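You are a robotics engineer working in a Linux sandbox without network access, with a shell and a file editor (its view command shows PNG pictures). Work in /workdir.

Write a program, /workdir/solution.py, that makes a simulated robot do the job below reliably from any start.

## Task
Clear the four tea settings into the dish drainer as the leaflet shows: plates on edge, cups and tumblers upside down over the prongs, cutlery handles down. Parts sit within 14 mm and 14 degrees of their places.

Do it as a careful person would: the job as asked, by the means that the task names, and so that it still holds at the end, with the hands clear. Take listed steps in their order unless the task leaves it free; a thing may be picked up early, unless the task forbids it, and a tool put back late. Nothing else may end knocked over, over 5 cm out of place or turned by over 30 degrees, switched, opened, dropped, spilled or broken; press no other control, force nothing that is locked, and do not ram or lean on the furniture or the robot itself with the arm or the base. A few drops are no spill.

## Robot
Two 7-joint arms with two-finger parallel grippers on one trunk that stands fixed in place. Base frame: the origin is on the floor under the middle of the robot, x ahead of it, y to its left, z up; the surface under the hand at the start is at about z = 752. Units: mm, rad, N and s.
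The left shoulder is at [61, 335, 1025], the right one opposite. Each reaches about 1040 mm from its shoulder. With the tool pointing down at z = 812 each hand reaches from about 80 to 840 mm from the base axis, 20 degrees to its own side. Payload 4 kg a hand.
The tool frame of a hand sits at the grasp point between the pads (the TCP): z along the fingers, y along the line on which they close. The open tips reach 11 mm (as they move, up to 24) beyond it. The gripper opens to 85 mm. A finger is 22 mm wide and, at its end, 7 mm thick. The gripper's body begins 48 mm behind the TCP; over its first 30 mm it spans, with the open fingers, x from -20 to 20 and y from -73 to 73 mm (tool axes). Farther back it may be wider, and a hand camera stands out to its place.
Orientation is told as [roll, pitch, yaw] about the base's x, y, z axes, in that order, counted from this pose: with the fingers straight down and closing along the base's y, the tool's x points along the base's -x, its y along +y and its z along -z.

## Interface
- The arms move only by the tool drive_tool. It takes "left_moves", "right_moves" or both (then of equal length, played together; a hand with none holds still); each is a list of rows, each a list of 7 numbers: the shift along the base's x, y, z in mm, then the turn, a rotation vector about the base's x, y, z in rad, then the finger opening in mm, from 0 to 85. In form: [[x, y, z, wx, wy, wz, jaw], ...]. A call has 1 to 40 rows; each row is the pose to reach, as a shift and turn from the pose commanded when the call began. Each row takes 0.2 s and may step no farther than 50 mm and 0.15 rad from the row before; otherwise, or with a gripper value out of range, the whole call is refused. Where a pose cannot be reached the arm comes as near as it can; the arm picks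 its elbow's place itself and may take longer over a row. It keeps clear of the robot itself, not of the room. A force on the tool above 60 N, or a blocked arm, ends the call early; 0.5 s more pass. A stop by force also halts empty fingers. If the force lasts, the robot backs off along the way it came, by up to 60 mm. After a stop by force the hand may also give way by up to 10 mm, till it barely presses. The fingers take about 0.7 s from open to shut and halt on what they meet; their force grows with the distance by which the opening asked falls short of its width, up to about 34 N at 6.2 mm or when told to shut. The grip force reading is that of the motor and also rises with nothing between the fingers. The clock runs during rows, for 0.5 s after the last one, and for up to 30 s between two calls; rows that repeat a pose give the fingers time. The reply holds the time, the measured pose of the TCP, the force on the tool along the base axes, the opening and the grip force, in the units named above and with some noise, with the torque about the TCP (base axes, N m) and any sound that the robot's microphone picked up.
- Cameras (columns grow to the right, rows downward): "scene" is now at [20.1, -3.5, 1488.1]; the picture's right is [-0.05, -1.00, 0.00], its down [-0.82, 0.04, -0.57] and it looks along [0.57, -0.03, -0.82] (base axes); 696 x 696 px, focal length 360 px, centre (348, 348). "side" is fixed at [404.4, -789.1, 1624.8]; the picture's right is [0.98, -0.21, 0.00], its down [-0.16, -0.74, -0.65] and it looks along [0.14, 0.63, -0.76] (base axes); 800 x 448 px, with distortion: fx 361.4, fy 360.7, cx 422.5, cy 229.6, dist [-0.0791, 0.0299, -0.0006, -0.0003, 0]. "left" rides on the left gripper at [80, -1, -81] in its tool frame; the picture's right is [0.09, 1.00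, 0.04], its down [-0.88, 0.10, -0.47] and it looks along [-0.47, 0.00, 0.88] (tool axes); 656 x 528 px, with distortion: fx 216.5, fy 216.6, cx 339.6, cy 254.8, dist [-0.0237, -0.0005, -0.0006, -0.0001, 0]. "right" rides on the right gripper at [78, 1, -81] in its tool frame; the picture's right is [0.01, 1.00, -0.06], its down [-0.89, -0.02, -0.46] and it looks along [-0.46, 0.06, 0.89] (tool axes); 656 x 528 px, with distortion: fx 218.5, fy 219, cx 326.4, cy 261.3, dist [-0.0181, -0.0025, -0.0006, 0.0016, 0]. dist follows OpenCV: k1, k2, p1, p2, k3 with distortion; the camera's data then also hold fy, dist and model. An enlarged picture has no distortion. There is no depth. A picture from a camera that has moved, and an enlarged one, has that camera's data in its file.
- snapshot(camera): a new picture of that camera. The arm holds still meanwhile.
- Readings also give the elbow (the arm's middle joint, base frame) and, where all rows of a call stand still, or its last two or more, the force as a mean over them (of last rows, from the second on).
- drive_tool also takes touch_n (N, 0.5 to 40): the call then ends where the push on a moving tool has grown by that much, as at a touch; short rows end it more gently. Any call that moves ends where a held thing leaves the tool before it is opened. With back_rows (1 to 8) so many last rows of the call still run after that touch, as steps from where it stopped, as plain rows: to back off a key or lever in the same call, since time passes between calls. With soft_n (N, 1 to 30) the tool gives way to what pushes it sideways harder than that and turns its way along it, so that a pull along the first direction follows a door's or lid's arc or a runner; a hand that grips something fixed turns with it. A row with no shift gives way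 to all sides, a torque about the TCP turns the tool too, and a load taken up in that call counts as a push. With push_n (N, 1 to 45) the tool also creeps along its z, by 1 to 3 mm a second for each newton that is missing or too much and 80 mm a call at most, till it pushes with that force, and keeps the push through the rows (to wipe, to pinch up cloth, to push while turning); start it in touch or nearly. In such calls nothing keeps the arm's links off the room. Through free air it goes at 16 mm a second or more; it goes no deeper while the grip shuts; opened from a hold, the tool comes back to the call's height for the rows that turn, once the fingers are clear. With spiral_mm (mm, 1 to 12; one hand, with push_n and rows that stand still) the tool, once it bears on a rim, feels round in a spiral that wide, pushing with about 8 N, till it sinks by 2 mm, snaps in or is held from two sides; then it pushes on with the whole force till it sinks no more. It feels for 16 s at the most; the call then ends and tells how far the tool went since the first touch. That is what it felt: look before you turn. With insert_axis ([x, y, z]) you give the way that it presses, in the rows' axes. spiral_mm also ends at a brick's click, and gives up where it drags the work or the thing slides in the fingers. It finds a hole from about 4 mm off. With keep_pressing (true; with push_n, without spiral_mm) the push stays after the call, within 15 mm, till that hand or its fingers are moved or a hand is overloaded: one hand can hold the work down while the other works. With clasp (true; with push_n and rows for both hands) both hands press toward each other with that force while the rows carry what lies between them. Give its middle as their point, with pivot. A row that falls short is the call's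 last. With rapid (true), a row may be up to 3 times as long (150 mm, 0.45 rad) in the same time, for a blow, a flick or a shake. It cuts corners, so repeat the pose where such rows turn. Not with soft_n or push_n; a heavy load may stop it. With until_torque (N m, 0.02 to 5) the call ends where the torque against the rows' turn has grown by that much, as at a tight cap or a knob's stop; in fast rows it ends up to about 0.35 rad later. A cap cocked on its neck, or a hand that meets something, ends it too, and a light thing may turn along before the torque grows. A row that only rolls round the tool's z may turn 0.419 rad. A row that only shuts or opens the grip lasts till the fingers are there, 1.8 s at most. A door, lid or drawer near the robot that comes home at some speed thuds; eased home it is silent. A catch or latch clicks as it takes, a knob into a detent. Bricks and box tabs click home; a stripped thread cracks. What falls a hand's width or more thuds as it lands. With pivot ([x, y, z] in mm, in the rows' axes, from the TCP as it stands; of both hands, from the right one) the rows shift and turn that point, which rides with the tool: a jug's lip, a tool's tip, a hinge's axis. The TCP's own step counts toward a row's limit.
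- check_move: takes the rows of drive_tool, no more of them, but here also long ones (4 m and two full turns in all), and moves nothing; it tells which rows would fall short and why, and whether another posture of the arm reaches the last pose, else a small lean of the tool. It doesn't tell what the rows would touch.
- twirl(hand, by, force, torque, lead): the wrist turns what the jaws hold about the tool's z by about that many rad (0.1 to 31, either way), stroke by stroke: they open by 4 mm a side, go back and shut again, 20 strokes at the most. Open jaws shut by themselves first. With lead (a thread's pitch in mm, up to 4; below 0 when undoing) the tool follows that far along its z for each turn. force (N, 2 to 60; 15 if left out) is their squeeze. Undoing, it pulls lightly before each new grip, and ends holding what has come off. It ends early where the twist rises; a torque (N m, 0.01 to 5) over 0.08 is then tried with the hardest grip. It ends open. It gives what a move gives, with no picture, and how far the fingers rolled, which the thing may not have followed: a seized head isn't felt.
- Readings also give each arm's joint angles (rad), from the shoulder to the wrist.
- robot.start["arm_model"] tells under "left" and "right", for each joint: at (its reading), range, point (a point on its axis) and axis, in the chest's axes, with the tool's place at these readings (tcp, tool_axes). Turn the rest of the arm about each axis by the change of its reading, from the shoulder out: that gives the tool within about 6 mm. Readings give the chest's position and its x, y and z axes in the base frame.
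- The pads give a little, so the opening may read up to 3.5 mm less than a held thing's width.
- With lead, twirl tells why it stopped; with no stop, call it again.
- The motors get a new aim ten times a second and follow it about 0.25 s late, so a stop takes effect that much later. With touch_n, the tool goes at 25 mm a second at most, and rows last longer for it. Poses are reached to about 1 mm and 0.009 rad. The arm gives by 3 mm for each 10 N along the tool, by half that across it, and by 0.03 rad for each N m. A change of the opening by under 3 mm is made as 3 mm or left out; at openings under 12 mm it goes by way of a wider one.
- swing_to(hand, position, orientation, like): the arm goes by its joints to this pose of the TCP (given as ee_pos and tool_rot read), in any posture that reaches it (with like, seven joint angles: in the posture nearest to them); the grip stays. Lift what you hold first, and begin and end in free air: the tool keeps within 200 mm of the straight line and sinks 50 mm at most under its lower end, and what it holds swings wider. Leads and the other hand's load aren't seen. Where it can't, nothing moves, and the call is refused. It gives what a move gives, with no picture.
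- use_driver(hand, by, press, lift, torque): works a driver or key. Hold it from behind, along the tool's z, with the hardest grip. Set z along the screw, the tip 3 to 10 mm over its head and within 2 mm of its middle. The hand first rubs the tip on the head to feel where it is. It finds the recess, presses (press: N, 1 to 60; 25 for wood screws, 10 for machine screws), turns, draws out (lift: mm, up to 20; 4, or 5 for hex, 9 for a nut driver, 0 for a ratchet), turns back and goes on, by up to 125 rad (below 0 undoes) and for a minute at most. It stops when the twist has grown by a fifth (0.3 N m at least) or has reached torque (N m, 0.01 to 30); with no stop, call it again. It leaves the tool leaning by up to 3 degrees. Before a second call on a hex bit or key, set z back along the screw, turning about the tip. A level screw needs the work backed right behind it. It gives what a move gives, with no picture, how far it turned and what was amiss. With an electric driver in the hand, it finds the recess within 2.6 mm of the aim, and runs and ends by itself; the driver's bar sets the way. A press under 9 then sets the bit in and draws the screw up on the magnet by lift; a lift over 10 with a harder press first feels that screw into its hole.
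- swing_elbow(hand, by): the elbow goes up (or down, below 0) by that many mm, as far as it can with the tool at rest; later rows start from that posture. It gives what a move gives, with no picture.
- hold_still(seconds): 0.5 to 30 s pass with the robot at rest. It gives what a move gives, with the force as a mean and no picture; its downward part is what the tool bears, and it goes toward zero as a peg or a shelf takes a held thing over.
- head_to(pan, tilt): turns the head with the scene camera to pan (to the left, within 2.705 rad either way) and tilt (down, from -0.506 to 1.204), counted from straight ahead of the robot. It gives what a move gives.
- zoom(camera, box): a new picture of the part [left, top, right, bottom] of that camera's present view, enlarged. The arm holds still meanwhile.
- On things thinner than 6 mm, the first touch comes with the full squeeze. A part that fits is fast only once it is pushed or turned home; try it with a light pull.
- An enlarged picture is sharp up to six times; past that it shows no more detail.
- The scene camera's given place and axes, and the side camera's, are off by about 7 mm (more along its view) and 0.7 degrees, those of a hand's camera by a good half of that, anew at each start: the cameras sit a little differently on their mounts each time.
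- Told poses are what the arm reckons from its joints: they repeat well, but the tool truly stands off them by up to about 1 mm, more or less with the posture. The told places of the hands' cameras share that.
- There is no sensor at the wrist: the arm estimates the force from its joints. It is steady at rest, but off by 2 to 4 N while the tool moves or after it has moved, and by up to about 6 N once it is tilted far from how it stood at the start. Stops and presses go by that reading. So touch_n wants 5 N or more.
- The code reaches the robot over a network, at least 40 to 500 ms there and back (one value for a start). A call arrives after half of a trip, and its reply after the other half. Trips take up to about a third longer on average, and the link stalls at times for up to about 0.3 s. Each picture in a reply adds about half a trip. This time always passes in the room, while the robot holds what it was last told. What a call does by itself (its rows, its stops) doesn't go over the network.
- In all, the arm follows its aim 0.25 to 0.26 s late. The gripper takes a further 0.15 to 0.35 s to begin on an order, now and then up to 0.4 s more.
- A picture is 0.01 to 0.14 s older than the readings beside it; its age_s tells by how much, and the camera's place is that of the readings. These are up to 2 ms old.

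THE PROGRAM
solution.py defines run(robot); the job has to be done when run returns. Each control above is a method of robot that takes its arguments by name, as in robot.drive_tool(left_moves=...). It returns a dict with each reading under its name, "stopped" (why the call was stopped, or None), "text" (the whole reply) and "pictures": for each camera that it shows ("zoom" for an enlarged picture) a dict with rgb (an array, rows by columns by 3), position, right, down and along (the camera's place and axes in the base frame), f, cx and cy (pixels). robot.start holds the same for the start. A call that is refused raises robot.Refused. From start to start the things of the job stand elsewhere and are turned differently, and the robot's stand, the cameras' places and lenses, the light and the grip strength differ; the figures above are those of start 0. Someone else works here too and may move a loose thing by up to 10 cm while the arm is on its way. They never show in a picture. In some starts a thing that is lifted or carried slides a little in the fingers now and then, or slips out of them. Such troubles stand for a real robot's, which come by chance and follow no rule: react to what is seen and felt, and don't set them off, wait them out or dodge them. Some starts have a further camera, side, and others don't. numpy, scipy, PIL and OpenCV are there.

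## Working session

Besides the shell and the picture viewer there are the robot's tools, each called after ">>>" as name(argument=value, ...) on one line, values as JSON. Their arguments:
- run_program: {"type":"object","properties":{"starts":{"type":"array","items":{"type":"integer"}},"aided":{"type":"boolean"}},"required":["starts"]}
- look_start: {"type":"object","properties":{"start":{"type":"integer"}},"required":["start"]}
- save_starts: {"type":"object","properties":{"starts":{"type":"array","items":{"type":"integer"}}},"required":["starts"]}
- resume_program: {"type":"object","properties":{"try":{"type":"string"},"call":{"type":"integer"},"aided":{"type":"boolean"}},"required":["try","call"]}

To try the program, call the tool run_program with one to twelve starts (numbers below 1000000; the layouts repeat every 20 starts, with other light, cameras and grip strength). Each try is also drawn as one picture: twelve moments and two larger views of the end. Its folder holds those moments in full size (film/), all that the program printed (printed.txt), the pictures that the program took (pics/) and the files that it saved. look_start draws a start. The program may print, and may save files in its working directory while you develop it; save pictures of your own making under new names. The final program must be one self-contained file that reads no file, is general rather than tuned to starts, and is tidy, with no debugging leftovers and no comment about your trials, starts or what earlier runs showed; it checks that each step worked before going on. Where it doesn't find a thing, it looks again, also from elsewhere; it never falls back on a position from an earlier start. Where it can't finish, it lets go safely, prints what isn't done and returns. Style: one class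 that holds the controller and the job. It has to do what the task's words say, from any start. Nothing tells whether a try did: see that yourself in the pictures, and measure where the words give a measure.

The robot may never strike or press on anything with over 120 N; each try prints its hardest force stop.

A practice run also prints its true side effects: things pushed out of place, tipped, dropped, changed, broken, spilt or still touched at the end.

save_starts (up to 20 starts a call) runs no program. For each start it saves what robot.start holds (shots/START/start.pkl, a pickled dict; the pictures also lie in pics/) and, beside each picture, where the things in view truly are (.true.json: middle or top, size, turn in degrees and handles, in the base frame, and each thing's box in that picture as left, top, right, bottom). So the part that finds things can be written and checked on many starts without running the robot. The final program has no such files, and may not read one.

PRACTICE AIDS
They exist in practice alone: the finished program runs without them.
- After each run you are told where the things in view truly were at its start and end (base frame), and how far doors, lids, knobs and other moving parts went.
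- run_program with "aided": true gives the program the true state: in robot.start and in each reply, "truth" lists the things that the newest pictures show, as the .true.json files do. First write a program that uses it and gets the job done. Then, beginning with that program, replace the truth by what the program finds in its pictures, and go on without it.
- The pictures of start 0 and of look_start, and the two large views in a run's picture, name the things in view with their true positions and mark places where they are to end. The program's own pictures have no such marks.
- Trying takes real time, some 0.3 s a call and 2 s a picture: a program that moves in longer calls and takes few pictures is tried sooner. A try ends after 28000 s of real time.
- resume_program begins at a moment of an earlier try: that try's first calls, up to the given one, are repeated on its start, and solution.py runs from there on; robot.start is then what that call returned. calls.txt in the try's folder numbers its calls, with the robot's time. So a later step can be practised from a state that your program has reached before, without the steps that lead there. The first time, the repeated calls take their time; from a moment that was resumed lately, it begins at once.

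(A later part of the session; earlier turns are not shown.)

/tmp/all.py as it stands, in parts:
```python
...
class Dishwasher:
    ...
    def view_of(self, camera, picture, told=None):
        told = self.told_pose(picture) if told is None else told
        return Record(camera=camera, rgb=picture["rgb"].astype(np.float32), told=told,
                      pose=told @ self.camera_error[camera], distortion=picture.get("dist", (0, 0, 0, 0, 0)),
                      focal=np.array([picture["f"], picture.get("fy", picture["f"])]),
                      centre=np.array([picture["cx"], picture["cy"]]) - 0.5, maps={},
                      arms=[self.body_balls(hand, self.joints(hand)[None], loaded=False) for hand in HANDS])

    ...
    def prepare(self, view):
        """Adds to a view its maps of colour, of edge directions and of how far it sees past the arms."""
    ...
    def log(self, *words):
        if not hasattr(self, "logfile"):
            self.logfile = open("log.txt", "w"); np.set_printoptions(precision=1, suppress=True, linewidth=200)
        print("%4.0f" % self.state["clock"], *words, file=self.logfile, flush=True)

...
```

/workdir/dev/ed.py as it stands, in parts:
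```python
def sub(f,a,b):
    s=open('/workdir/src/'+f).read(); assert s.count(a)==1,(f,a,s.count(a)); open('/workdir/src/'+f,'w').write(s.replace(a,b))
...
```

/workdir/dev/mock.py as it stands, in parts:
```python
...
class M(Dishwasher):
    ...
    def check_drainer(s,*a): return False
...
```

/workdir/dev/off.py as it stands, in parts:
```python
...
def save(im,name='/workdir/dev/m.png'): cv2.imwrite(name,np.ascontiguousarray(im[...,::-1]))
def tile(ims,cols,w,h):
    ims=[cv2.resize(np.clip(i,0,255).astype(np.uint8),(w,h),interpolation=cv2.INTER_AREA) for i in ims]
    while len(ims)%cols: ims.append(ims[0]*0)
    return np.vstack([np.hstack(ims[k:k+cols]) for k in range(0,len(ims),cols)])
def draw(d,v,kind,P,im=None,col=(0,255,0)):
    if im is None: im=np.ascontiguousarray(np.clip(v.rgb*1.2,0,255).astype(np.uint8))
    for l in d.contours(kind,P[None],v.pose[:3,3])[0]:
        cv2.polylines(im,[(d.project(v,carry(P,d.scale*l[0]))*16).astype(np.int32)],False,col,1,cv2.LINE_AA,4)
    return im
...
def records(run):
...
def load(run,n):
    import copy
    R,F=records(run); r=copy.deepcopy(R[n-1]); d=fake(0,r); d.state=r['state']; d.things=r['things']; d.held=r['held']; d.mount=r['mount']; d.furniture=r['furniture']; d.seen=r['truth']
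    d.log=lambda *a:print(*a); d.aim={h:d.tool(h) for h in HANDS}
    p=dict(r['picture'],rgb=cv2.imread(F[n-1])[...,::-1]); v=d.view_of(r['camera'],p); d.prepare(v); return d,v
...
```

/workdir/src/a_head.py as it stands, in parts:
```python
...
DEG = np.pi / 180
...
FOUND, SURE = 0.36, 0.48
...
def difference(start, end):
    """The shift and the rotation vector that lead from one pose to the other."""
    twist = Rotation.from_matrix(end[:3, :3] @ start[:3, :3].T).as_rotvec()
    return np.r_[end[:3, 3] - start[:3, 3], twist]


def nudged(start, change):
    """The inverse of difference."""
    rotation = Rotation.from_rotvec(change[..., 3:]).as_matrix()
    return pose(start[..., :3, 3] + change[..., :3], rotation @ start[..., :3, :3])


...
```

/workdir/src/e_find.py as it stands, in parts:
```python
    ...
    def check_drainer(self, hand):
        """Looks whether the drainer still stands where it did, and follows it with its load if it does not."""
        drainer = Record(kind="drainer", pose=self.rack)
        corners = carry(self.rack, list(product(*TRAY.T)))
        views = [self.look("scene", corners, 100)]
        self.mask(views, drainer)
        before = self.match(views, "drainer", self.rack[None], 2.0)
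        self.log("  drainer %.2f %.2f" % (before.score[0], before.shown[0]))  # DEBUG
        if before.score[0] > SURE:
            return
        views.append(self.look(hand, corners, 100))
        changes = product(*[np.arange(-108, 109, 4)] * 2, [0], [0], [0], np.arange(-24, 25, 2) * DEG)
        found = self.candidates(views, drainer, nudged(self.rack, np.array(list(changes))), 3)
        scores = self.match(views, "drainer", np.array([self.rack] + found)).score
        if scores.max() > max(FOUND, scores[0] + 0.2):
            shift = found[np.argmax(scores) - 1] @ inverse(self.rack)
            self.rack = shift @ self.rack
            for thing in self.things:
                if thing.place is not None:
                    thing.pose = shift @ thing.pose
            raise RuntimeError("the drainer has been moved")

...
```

```bash
cd /workdir && cat src/g_place.py dev/debug.py dev/t13.py dev/ed.py dev/off.py build.sh; ls dev runs | head -120
```

```text
    # --------------------------------------------------------------------- placing

    def plan_place(self, hand):
        thing = self.held[hand]
        return self.choose(hand, *self.placing_ways(hand, thing, thing.grip, thing.width))

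    def way_in(self, kind, goal, height):
        """The poses by which a thing goes from this height down into its place."""
        above, right = moved(goal, height * EZ), self.rack[:3, 0]
        if kind in VESSELS:
            return np.array([above, moved(goal, -5 * EZ)])
        if kind == "plate":
            return moved(above, np.array([-3 * right, -3 * right - 24 * EZ, -32 * EZ, -(height + 5) * EZ]))
        # Cutlery ends leaning on the hole's rim already, so that it does not topple and roll when let go.
        end = self.scale * CUTLERY[kind][0]
        rim = pose((end[0] + self.scale * (HOLE_TOP - HOLE_FLOOR)) * EX)
        leaning = rim @ pose(self.scale * PLAY_IN_HOLE[kind] * EZ, turn(EY, -LEAN_IN_HOLE)) @ inverse(rim)
        over_hole = carry(above, (end[0], 0, -OFFSET_IN_HOLE)) - carry(above @ leaning, end)
        return np.array([moved(above @ leaning, over_hole), goal @ leaning])

    def place(self, hand, plan):
        """Lowers the held thing into its place, lets go and looks how it sits."""
        thing = self.held[hand]
        kind, goal, planned = thing.kind, plan.way[2] @ thing.grip, thing.grip
        self.log("place", hand, self.free_place(hand, kind), "cost %.1f" % plan.cost, "z", plan.way[2][:3, 2], plan.q)  # DEBUG
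        self.travel(plan)
        self.drive(hand, plan.way[1], stride=25)
        try:
            self.check_grip(hand, hand)
            self.check_drainer(hand)
            thing.grip = self.nearest_twin(kind, thing.grip, planned)
            if length(difference(planned, thing.grip)[3:]) > 15 * DEG:
                raise RuntimeError(f"a {kind} has turned in the fingers")
            way = self.way_in(kind, goal, plan.way[1][2, 3] - plan.way[2][2, 3]) @ inverse(thing.grip)
            self.drive(hand, way[0])
            self.descend(hand, *way[1:])
            self.log("seated at %.1f" % (thing.pose[2, 3] - goal[2, 3]), self.state[hand + "_force"])  # DEBUG
            if thing.pose[2, 3] - goal[2, 3] > 8:
                self.drive(hand, way[0], stride=25)
                raise RuntimeError(f"a {kind} did not go down into its place")
        except RuntimeError:
            self.drive(hand, moved(self.aim[hand], 70 * EZ), stride=25)
            raise
        if kind in ROUND:
            self.drive(hand, moved(self.tool(hand), 1.5 * EZ))
        thing.place = self.free_place(hand, kind)
        self.let_go(hand)
        self.check_seat(hand, thing)

    def let_go(self, hand):
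        self.held[hand] = None
        self.grip(hand, self.opening(hand) + 9)
        self.drive(hand, self.aim[hand] @ pose((0, 0, -35)), stride=18)
        self.drive(hand, moved(self.aim[hand], 45 * EZ))

    def is_seated(self, thing):
        goal = self.places(thing.kind)[thing.place, 0]
        shift = self.middle(thing) - carry(goal, self.scale * middle_of(thing.kind))
        twist = difference(self.nearest_twin(thing.kind, goal, thing.pose), thing.pose)[3:]
        self.log("SEAT", thing.kind, thing.place, shift @ self.rack[:3, :3], twist @ self.rack[:3, :3] / DEG)  # DEBUG
        return length(shift) < SEATED_MM and length(twist) < SEATED_RAD

    def loose_poses(self, thing):
        """Rough poses that a thing may have taken in its place."""
        if thing.kind in CUTLERY:
            tries = product([0], (-6, 0, 6), (-9, -3, 3), np.arange(0, 360, 20) * DEG, *[np.arange(-3, 4) / 10] * 2)
            tries = np.array(list(tries))
            spun = nudged(pose(rotation=turn(EX, tries[:, 3])), tries * [1, 1, 1, 0, 1, 1])
            return self.places(thing.kind)[thing.place, 0] @ spun
        centre = pose(self.scale * middle_of(thing.kind))
        tries = np.array(list(product(*[(-14, -7, 0, 7, 14)] * 2, (-7, 0, 7), *[(-0.12, 0, 0.12)] * 2, [0])))
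        return thing.pose @ centre @ nudged(np.eye(4), tries) @ inverse(centre)

    def check_seat(self, hand, thing):
        """Measures how a thing sits in its place, from more sides if in doubt; one that sits badly is to do again."""
        views = []
        for row in (0.2, -0.3, -0.8):
            views.append(self.look_from_above(hand, self.middle(thing) + 20 * EZ, 240, 100, row))
            views += self.look_at(thing, "scene")
            freedom = self.freedom(thing.kind, thing.pose, (3, 3, 1), (0.04, 0.04, 0.1 * (thing.kind in CUTLERY)))
            seen = self.refit(views, thing, freedom, self.loose_poses(thing))
            if seen and self.is_seated(thing):
                return
        thing.place = None
        if not seen:
            self.forget(thing)
        raise RuntimeError(f"a {thing.kind} does not sit in its place")

    def put_down(self, hand):
        """Sets the held thing down on a free spot of the table beside the drainer, as level as the grip allows."""
        thing, solids = self.held[hand], self.solids()
        spots = self.grid(self.rack @ pose((-SIDE[hand] * 350, 40, 0)), 80, 130, 20).reshape(-1, 1, 3)
        room = self.gap(spots + 15 * EZ, 0, [solid for solid in solids if solid.half[0] < 1000])
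        spot = spots[np.argmax(room), 0]
        rests = [np.eye(3)] + [turn(EX, np.pi)] * (thing.kind != "plate")
        hinge, balls = thing.grip[1, :3], self.load_balls(thing)
        ways, costs = [], []
        for (order, rest), tilt, spin in product(enumerate(rests), range(-60, 61, 10), range(0, 360, 20)):
            tool = pose(rotation=turn(EZ, spin * DEG) @ rest @ turn(hinge, tilt * DEG)) @ inverse(thing.grip)
            points = carry(tool, balls[:, :3])
            tool = moved(tool, spot - np.r_[points.mean(0)[:2], (points[:, 2] - balls[:, 3]).min()])
            ways.append(moved(tool, np.outer((90, 5, -10), EZ)))
            costs.append(abs(tilt) / 4 + 2 * order)
        ways = np.array(ways)
        plan = self.choose(hand, ways, np.where(self.hand_gap(hand, ways[:, 1], thing.width + 9, solids) < 4, np.inf, costs))
        if not plan:
            raise RuntimeError(f"there is no room to put a {thing.kind} down")
        self.travel(plan)
        self.drive(hand, plan.way[1], stride=25)
        self.descend(hand, moved(plan.way[2], -20 * EZ))
        self.drive(hand, moved(self.tool(hand), 1.5 * EZ))
        self.forget(thing)
        self.let_go(hand)

    # --------------------------------------------------------------------- the job

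    def holder(self, thing):
        return next((hand for hand in HANDS if self.held[hand] is thing), None)

    def is_covered(self, plate):
        return any(thing.kind in CUTLERY and self.is_waiting(thing)
                   and length(self.middle(thing) - self.middle(plate)) < 80 for thing in self.things)

    def stow(self, thing):
        """Takes a thing to its place, by way of the other hand if need be."""
        if thing.kind == "plate" and self.is_covered(thing):
            raise RuntimeError("cutlery still lies on a plate")
        hand = self.holder(thing) or self.pick(thing)
        plan = self.plan_place(hand)
        if not plan:
            hand = self.hand_over(hand)
            plan = self.plan_place(hand)
        if not plan:
            raise RuntimeError(f"the place for a {thing.kind} is out of reach")
        self.place(hand, plan)

    def attempt(self, action, *arguments):
        """Does an action and tells whether it worked."""
        try:
            action(*arguments)
        except (RuntimeError, self.robot.Refused) as trouble:
            print("Trouble:", trouble)
            self.log("TROUBLE", trouble); self.trouble(trouble)  # DEBUG
            return False
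        return True

    def next_thing(self, kinds):
        """What to see to next: a held thing, a lost one, one that lies in the drainer, then the others in turn."""
        def rank(thing):
            if self.holder(thing) or thing.pose is None:
                return (-2 if self.holder(thing) else -1,)
            outside = (np.abs(carry(inverse(self.rack), self.middle(thing)))[:2] > TRAY[1, :2]).any()
            return outside, thing.tries // 2, KINDS.index(thing.kind), thing.pose[1, 3] < 0, thing.pose[0, 3]

        return min((thing for thing in self.things if thing.place is None and thing.tries < TRIES
                    and (thing.kind in kinds or thing.pose is None)), key=rank, default=None)

    def stow_all(self, kinds):
        """Stows all things of these kinds; one that keeps failing is put down and taken afresh."""
        while thing := self.next_thing(kinds):
            self.log("=====", thing.kind, thing.tries)  # DEBUG
            self.variety = min(thing.tries / 2, 2.5)
            if not self.attempt(self.search if thing.pose is None else self.stow, thing):
                thing.tries += 1
                if self.holder(thing) and thing.tries % 4 == 0:
                    self.attempt(self.put_down, self.holder(thing))

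    def inspect(self, kinds):
        """Looks again at the stowed things of these kinds; tells whether all still sit in their places."""
        hand = "right" if kinds[-1] in VESSELS else "left"
        stowed = sorted((thing for thing in self.things if thing.kind in kinds and thing.place is not None),
                        key=lambda thing: (thing.kind, thing.place))
        self.log("===== inspect")  # DEBUG
        self.attempt(self.park, OTHER[hand])
        return all([self.attempt(self.check_seat, hand, thing) for thing in stowed])

    def clear_table(self):
        if any(self.attempt(self.take_bearings) for _ in range(3)):
            for step in LEAFLET_STEPS:
                self.stow_all(step)
                if not self.inspect(step):
                    self.stow_all(step)
        self.finish()

    def finish(self):
        """Empties the hands, takes them clear and tells what is not done."""
        for hand in HANDS:
            for _ in range(3):
                if self.held[hand]:
                    self.attempt(self.put_down, hand)
            self.attempt(self.park, hand)
        undone = [thing.kind for thing in self.things if thing.place is None]
        print("Not in the drainer: " + ", ".join(undone) if undone else "All four settings are in the drainer.")

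    def log(self, *words):
        if not hasattr(self, "logfile"):
            self.logfile = open("log.txt", "w"); np.set_printoptions(precision=1, suppress=True, linewidth=200)
        print("%4.0f" % self.state["clock"], *words, file=self.logfile, flush=True)

    def true_pose(self, kind, near):
        best = None
        for t in getattr(self, "seen", []):
            if kind in t["name"]:
                d = length(np.array(t["centre"]) - near)
                if d < 60 and (best is None or d < best[0]): best = (d, t)

    def report(self, what, thing, score, *more):
        c = carry(thing.pose, self.scale * (middle_of(thing.kind) + [10.2 * (thing.kind == "cup"), 0, 1.1 * (thing.kind == "plate")]))
        t = self.true_pose(thing.kind, c)
        tilt = np.arccos(np.clip(thing.pose[2, 2], -1, 1)) / DEG
        yaw = np.arctan2(thing.pose[1, 0], thing.pose[0, 0]) / DEG
        self.log("  v%d" % getattr(self, "nview", 0), what, thing.kind, "%.2f" % score, c.round(), "y%.0f t%.0f" % (yaw, tilt),
                 *(("| err", c - t["centre"], "y%.0f t%s" % (t["yaw"], t.get("tilt", 0)), {k: v for k, v in t.items() if k not in ("name", "centre", "size", "yaw", "tilt", "box", "foot_top_z", "handles")} or "", unit(np.array(t["centre"]) - t["handles"][0]) / DEG - thing.pose[:3, 0] / DEG if thing.kind in CUTLERY and "handles" in t else "") if t else ()), *more)

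    def keep_view(self, camera, picture):
        import pickle
        self.nview = getattr(self, "nview", 0) + 1
        with open("views.pkl", "ab") as f:
            pickle.dump(dict(n=self.nview, camera=camera, picture={k: v for k, v in picture.items() if k != "rgb"}, truth=self.seen,
                             state={k: v for k, v in self.state.items() if k not in ("pictures", "truth", "text", "arm_model")},
                             things=self.things, held=self.held, rack=self.rack, scale=self.scale, table=self.table, grey=self.grey,
                             err=self.camera_error, furniture=self.furniture, mount=self.mount), f)

    def trouble(self, trouble):
        if "slipped" in str(trouble):
            self.state.update(self.robot.hold_still(seconds=2))
            for t in self.robot.snapshot(camera="scene").get("truth", []):
                if str(trouble).split()[1] in t["name"]: self.log("      ", t)




def run(robot):
    import traceback
    d = Dishwasher(robot)
    try:
        d.clear_table()
    except Exception:
        d.log(traceback.format_exc()); print(traceback.format_exc()[-600:])
from off import *
for s in range(10):
    d,_=load(f'018_start{s}',24); _,v=load(f'018_start{s}',1) if 0 else (0,0)
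    R,F=records(f'018_start{s}'); v=d.view_of('scene',dict(R[0]['picture'],rgb=cv2.imread(F[0])[...,::-1])); v.arms=[(np.zeros((1,1,3)),np.ones(1))]; d.prepare(v)
    P=d.fit([v],'drainer',d.rack,d.freedom('drainer',d.rack,(4,4,0),(0,0,.07)))
    print(d.match([v],'drainer',moved(d.rack,np.array([(0,0,0),(0,5,0),(8,0,0),(44,0,0),(0,44,0)])),2).score,(difference(d.rack,P)/[1,1,1,1,1,DEG])[[0,1,5]])
def sub(f,a,b):
    s=open('/workdir/src/'+f).read(); assert s.count(a)==1,(f,a,s.count(a)); open('/workdir/src/'+f,'w').write(s.replace(a,b))
def method(f,name,text):
    """replace a whole method"""
    import re
    s=open('/workdir/src/'+f).read(); m=re.search(r'(    @staticmethod\n)?    def '+name+r'\(.*?(?=\n    def |\n    @static|\n    # ---|\Z)',s,re.S); assert m,(f,name)
    open('/workdir/src/'+f,'w').write(s[:m.start()]+(text.strip('\n')+'\n' if text else '')+s[m.end()+(not text):])
import pickle,numpy as np,cv2,sys,subprocess,glob,time
src=''.join(open(f).read() for f in sorted(glob.glob('/workdir/src/[a-y]_*.py')))
open('/tmp/all.py','w').write(src+open('/workdir/dev/debug.py').read()); sys.path.insert(0,'/tmp')
from all import *
np.set_printoptions(precision=2,suppress=True,linewidth=170)
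def fake(s,D=None):
    st=pickle.load(open(f'/workdir/shots/{s}/start.pkl','rb'))
    d=Dishwasher(Record(start=st))
    if D: d.rack,d.scale,d.table,d.grey,d.camera_error=D['rack'],D['scale'],D['table'],D['grey'],D['err']
    return d
def ortho(d,v,frame,hx,hy,res,tick=10):
    g=d.grid(frame,hx,hy,res); im=np.ascontiguousarray(np.clip(d.sample(v,v.rgb,g)*1.3,0,255).astype(np.uint8)[::-1])
    for x in range(-int(hx/tick)*tick,int(hx)+1,tick):
        for y in range(-int(hy/tick)*tick,int(hy)+1,tick):
            cv2.drawMarker(im,(int((x+hx)/res),int((hy-y)/res)),(0,255,0) if x and y else (255,255,0),cv2.MARKER_CROSS,7,1)
        cv2.putText(im,str(x),(int((x+hx)/res)-10,12),0,.45,(255,255,255),1)
    return im
def save(im,name='/workdir/dev/m.png'): cv2.imwrite(name,np.ascontiguousarray(im[...,::-1]))
def tile(ims,cols,w,h):
    ims=[cv2.resize(np.clip(i,0,255).astype(np.uint8),(w,h),interpolation=cv2.INTER_AREA) for i in ims]
    while len(ims)%cols: ims.append(ims[0]*0)
    return np.vstack([np.hstack(ims[k:k+cols]) for k in range(0,len(ims),cols)])
def draw(d,v,kind,P,im=None,col=(0,255,0)):
    if im is None: im=np.ascontiguousarray(np.clip(v.rgb*1.2,0,255).astype(np.uint8))
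    for l in d.contours(kind,P[None],v.pose[:3,3])[0]:
        cv2.polylines(im,[(d.project(v,carry(P,d.scale*l[0]))*16).astype(np.int32)],False,col,1,cv2.LINE_AA,4)
    return im
def prep(d,v):
    v.rgb=v.rgb.astype(np.float32)
    if not hasattr(v,'arms'): v.arms=[]
    d.prepare(v); return v
KIND=lambda t: next((k for k in ('plate','cup','tumbler','fork','spoon') if k in t['name']),None)
def tpose(d,t):
    k=KIND(t); c=np.array(t['centre']); yaw=t['yaw']*DEG if 'yaw' in t else 0
    if k in CUTLERY: return pose(c,turn(EZ,yaw)@turn(EY,2.2*DEG))
    if k=='cup': c=c-10.2*d.scale*heading(yaw)
    return pose((c[0],c[1],d.table),turn(EZ,yaw))
_C={}
def records(run):
    if run not in _C:
        R=[]
        with open(f'/workdir/runs/{run}/views.pkl','rb') as f:
            while True:
                try: R.append(pickle.load(f))
                except EOFError: break
        _C[run]=(R,sorted(glob.glob(f'/workdir/runs/{run}/pics/*_zoom.png'),key=lambda p:int(p.split('/')[-1].split('_')[0])))
    return _C[run]
def load(run,n):
    import copy
    R,F=records(run); r=copy.deepcopy(R[n-1]); d=fake(0,r); d.state=r['state']; d.things=r['things']; d.held=r['held']; d.mount=r['mount']; d.furniture=r['furniture']; d.seen=r['truth']
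    d.log=lambda *a:print(*a); d.aim={h:d.tool(h) for h in HANDS}
    p=dict(r['picture'],rgb=cv2.imread(F[n-1])[...,::-1]); v=d.view_of(r['camera'],p); d.prepare(v); return d,v
def show(d,v,things=None,mask=True):
    im=np.ascontiguousarray(np.clip(v.rgb*1.25,0,255).astype(np.uint8))
    if mask: im[cv2.morphologyEx((v.clear>5000).astype(np.uint8),cv2.MORPH_GRADIENT,np.ones((2,2)))>0]=(255,0,255)
    for t in (d.things if things is None else things):
        if t.pose is not None and (d.middle(t)-v.pose[:3,3])@v.pose[:3,2]>40:
            draw(d,v,t.kind,t.pose,im)
            if t.kind=='cup': draw(d,v,'handle',t.pose,im,(255,0,0))
    return im
cd /workdir; cat src/[a-y]_*.py dev/debug.py > solution.py; python3 -c "import solution"
dev:
base.py
debug.py
e1.py
e2.py
e3.py
e4.py
e5.py
e6.py
ed.py
fix0.npy
jumps.py
layouts.pkl
layouts.py
m.png
m2.png
meas.py
meas2.py
mock.py
mont.py
off.py
sf.py
sv.py
t1.py
t10.py
t11.py
t12.py
t13.py
t2.py
t3.py
t4.py
t5.py
t6.py
t7.py
t8.py
t9.py
vis.py

runs:
002_start0
003_start0
004_start0
005_start0
006_start0
007_start0
008_start0
009_start0
010_start0
011_start0
012_start0
013_start0
014_start0
015_start0
015_start1
015_start2
015_start3
015_start4
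015_start5
015_start6
015_start7
015_start8
015_start9
016_start0
017_start0
017_start2
017_start4
018_start0
018_start1
018_start2
018_start20
018_start3
018_start4
018_start5
018_start6
018_start7
018_start8
018_start9
```

```bash
cd /workdir/dev && export OMP_NUM_THREADS=1 OPENBLAS_NUM_THREADS=1 && cat > t14.py <<'E'
from off import *
ims=[]
for s in (0,3):
    d,_=load(f'018_start{s}',24)
    R,F=records(f'018_start{s}'); v=d.view_of('scene',dict(R[0]['picture'],rgb=cv2.imread(F[0])[...,::-1])); v.arms=[(np.zeros((1,1,3)),np.ones(1))]; d.prepare(v)
    im=draw(d,v,'drainer',d.rack); ims.append(im); print(im.shape)
save(tile(ims,2,900,700))
E
python3 -W ignore t14.py
```

```text
(696, 696, 3)
(696, 696, 3)
```

View /workdir/dev/m.png

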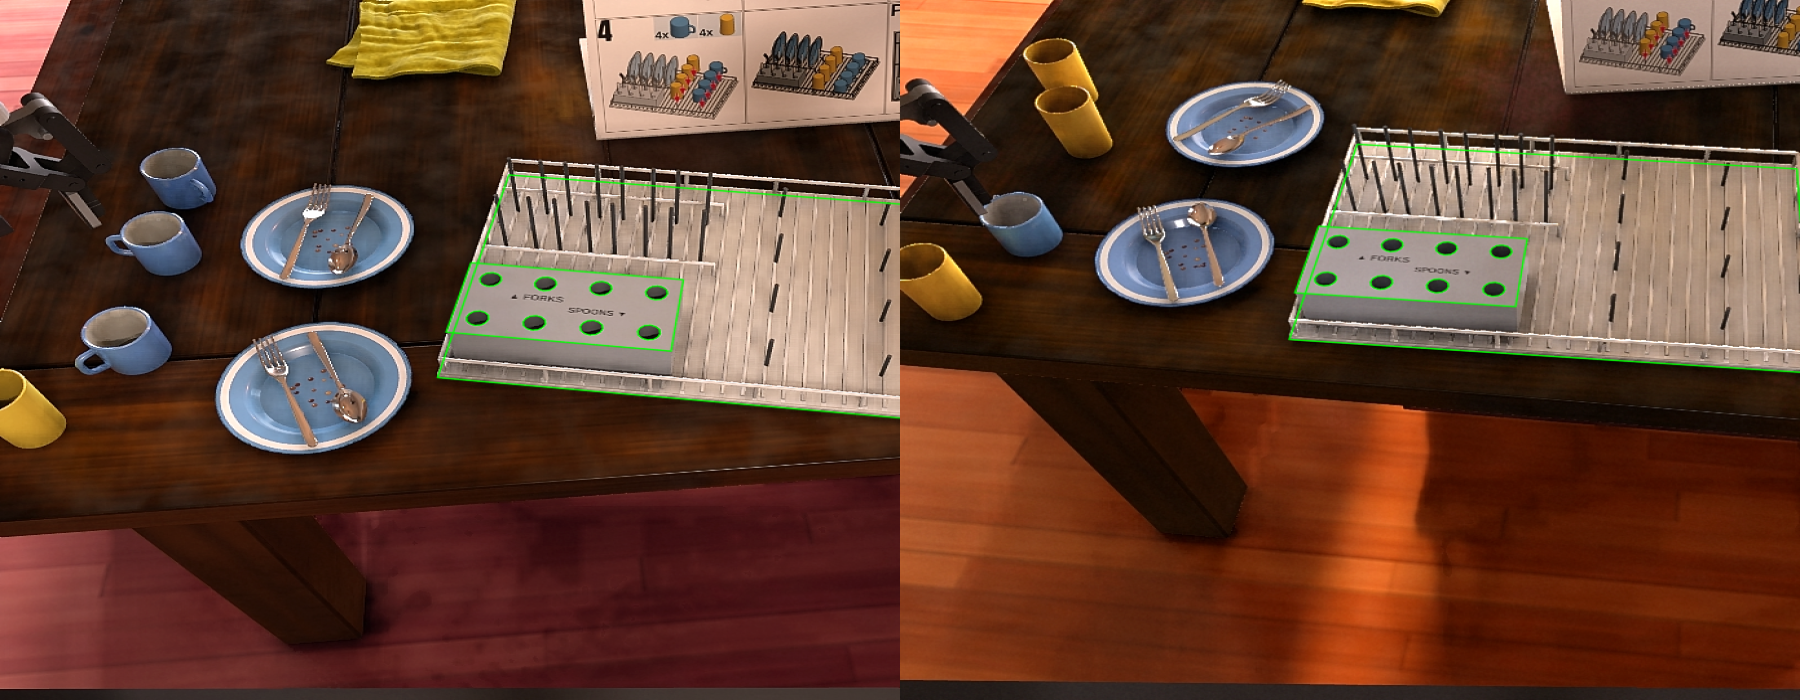

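```bash
cd /workdir/dev && export OMP_NUM_THREADS=1 OPENBLAS_NUM_THREADS=1 && cat > t14.py <<'E'
from off import *
for s in (0,3,5):
    d,_=load(f'018_start{s}',24)
    R,F=records(f'018_start{s}')
    def look(camera,points=None,margin=0):
        v=d.view_of('scene',dict(R[0]['picture'],rgb=cv2.imread(F[0])[...,::-1])); v.arms=[(np.zeros((1,1,3)),np.ones(1))]; return v
    d.look=look; true=d.rack.copy()
    for ch in ((0,0,0,0,0,0),(30,-60,0,0,0,.2),(0,44,0,0,0,0),(6,5,0,0,0,0)):
        d.rack=nudged(true,np.array(ch,float)); t=time.time()
        try: d.check_drainer('left')
        except RuntimeError as e: print(e)
        print(ch,difference(true,d.rack)/[1,1,1,DEG,DEG,DEG],'%.1fs'%(time.time()-t))
E
python3 -W ignore t14.py; cat mock.py
```

```text
  drainer 0.51 0.85
(0, 0, 0, 0, 0, 0) [0. 0. 0. 0. 0. 0.] 0.1s
  drainer 0.06 0.80
the drainer has been moved
(30, -60, 0, 0, 0, 0.2) [0.37 0.09 0.   0.   0.   0.11] 3.4s
  drainer 0.01 0.83
the drainer has been moved
(0, 44, 0, 0, 0, 0) [0.33 0.03 0.   0.   0.   0.09] 3.1s
  drainer 0.25 0.85
the drainer has been moved
(6, 5, 0, 0, 0, 0) [0.37 0.1  0.   0.   0.   0.13] 3.4s
  drainer 0.51 0.90
(0, 0, 0, 0, 0, 0) [0. 0. 0. 0. 0. 0.] 0.1s
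  drainer 0.02 0.84
the drainer has been moved
(30, -60, 0, 0, 0, 0.2) [0.47 0.33 0.   0.   0.   0.21] 3.4s
  drainer 0.14 1.00
the drainer has been moved
(0, 44, 0, 0, 0, 0) [0.39 0.38 0.   0.   0.   0.19] 3.4s
  drainer 0.28 0.96
the drainer has been moved
(6, 5, 0, 0, 0, 0) [0.46 0.35 0.   0.   0.   0.2 ] 3.4s
  drainer 0.64 0.96
(0, 0, 0, 0, 0, 0) [0. 0. 0. 0. 0. 0.] 0.1s
  drainer 0.01 0.83
the drainer has been moved
(30, -60, 0, 0, 0, 0.2) [0.68 0.62 0.   0.   0.   0.35] 3.3s
  drainer 0.39 0.95
the drainer has been moved
(0, 44, 0, 0, 0, 0) [0.7  0.64 0.   0.   0.   0.35] 3.0s
  drainer 0.31 1.00
the drainer has been moved
(6, 5, 0, 0, 0, 0) [0.69 0.54 0.   0.   0.   0.33] 3.0s
from off import *
import traceback
class Refused(Exception): pass
class Robot:
    Refused=Refused
    def __init__(s,k): s.start=pickle.load(open(f'/workdir/shots/{k}/start.pkl','rb')); s.st={k:v for k,v in s.start.items() if k!='pictures'}; s.calls=0; s.sw=0; s.mingap=99
    def out(s,h,q,t):
        T=s.d.forward(h,q[None])[2][0]; s.st[h+'_joint angles']=q; s.st[h+'_ee_pos']=T[:3,3]; s.st[h+'_tool_rot']=Rotation.from_matrix(T[:3,:3]@DOWN).as_euler('xyz')
        s.st['clock']+=t+.3; s.st['stopped']=None; s.st['text']=''; s.calls+=1; return dict(s.st)
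    def drive_tool(s,left_moves=None,right_moves=None,**o):
        h='left' if left_moves else 'right'; d=s.d; q=d.joints(h); last=np.zeros(6)
        for r in left_moves or right_moves:
            r=np.array(r); assert length(r[:3]-last[:3])<50 and length(r[3:6]-last[3:])<.3 or length(r[3:6])>2; last=r[:6]
            q=d.solve(h,q[None],nudged(d.aim[h],r[:6])[None],4)[0][0]
        s.st[h+'_opening']=max(r[6],d.mock_width(h) if r[6]==0 else 0)
        return s.out(h,q,.5+.2*len(left_moves or right_moves))
    def swing_to(s,hand,position,orientation,like):
        t=.95+2.87*np.abs(np.array(like)-s.d.joints(hand)).max(); s.sw+=t; return s.out(hand,np.array(like),t)
    def hold_still(s,seconds): s.st['clock']+=seconds; return dict(s.st)
class M(Dishwasher):
    def log(s,*w):
        s.lines.append(' '.join(str(x) for x in ('%.0f'%s.state['clock'],)+w))
    def mock_width(s,h):
        if s.held[h]: return s.held[h].width
        t=min(s.things,key=lambda t:min(length((t.pose@g.tool)[:3,3]-s.aim[h][:3,3]) for g in s.G[t.kind][::2]))
        return min(s.G[t.kind],key=lambda g:length((t.pose@g.tool)[:3,3]-s.aim[h][:3,3])).width
    def calibrate(s): s.G={k:s.grips(k) for k in KINDS}
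    def find_leaflet(s): s.furniture=[s.box(pose(s.rack[:3,3]+(255,-90,0),turn(EY,30*DEG)),(-8,-222,0),(200,222,310))]
    def survey(s,*a): pass
    def take_bearings(s):
        for h in HANDS: s.park(h)
        s.calibrate(); s.find_leaflet()
    def check_place(s,*a): pass
    def check_grip(s,*a): return True
    def check_seat(s,*a): return True
    def check_drainer(s,*a): return False
    def inspect(s,*a): return True
    def trouble(s,e): raise Exception(str(e))
def one(n):
    L=pickle.load(open('/workdir/dev/layouts.pkl','rb'))[n%10]; r=Robot((n+n//10)%10); d=M(r); r.d=d; d.lines=[]; rng=np.random.default_rng(n)
    np.set_printoptions(precision=1)
    sh=np.zeros(3) if n<10 else np.r_[rng.uniform(470,665),rng.uniform(-100,100),0]-L['rack'][:3,3]*[1,1,0]
    d.rack=moved(L['rack'],sh); d.scale=L['scale']; d.table=d.rack[2,3]
    P=[p for k,p in L['things']]
    if n>=10: P[12:]=[p@pose(rotation=turn(EZ,0)) for p in rng.permutation(P[12:])]
    d.things=[t for t,p in zip(d.things,P) if p is not None]
    for t,p in zip(d.things,[p for p in P if p is not None]): t.pose=moved(p,sh)
    for t in d.things:
        while n>=10 and t.kind=='cup':
            t.pose=t.pose@pose(rotation=turn(EZ,rng.uniform(0,7)))
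            if d.gap(carry(t.pose,[(40,0,30)]),5,d.solids(t))>4: break
    t0=time.time(); err=''
    try: d.clear_table()
    except Exception: err=traceback.format_exc()[-700:]
    open(f'/tmp/mock{n}.txt','w').write('\n'.join(d.lines))
    return f"{n} {d.rack[:2,3].round()} placed {sum(t.place is not None for t in d.things)}/{len(d.things)} clock {d.state['clock']:.0f} swing {r.sw:.0f} calls {r.calls} cpu {time.time()-t0:.0f} {err if len(sys.argv)>3 else err.strip().split(chr(10))[-1]}"
if __name__=='__main__':
    from multiprocessing import Pool
    for o in Pool(2).imap(one,range(int(sys.argv[1]),int(sys.argv[2]))): print(o,flush=True)
```

```bash
cd /workdir/dev && python3 - <<'E'
from ed import *
sub('e_find.py','''        if scores.max() > max(FOUND, scores[0] + 0.2):''','''        self.log("  drainer search", scores * 100)  # DEBUG
        if scores.max() > max(FOUND, scores[0] + 0.2):''')
E
cd .. && sh build.sh; df -h /workdir | tail -1
```

```text
/dev/vda        252G  2.9G   79G   4% /
```

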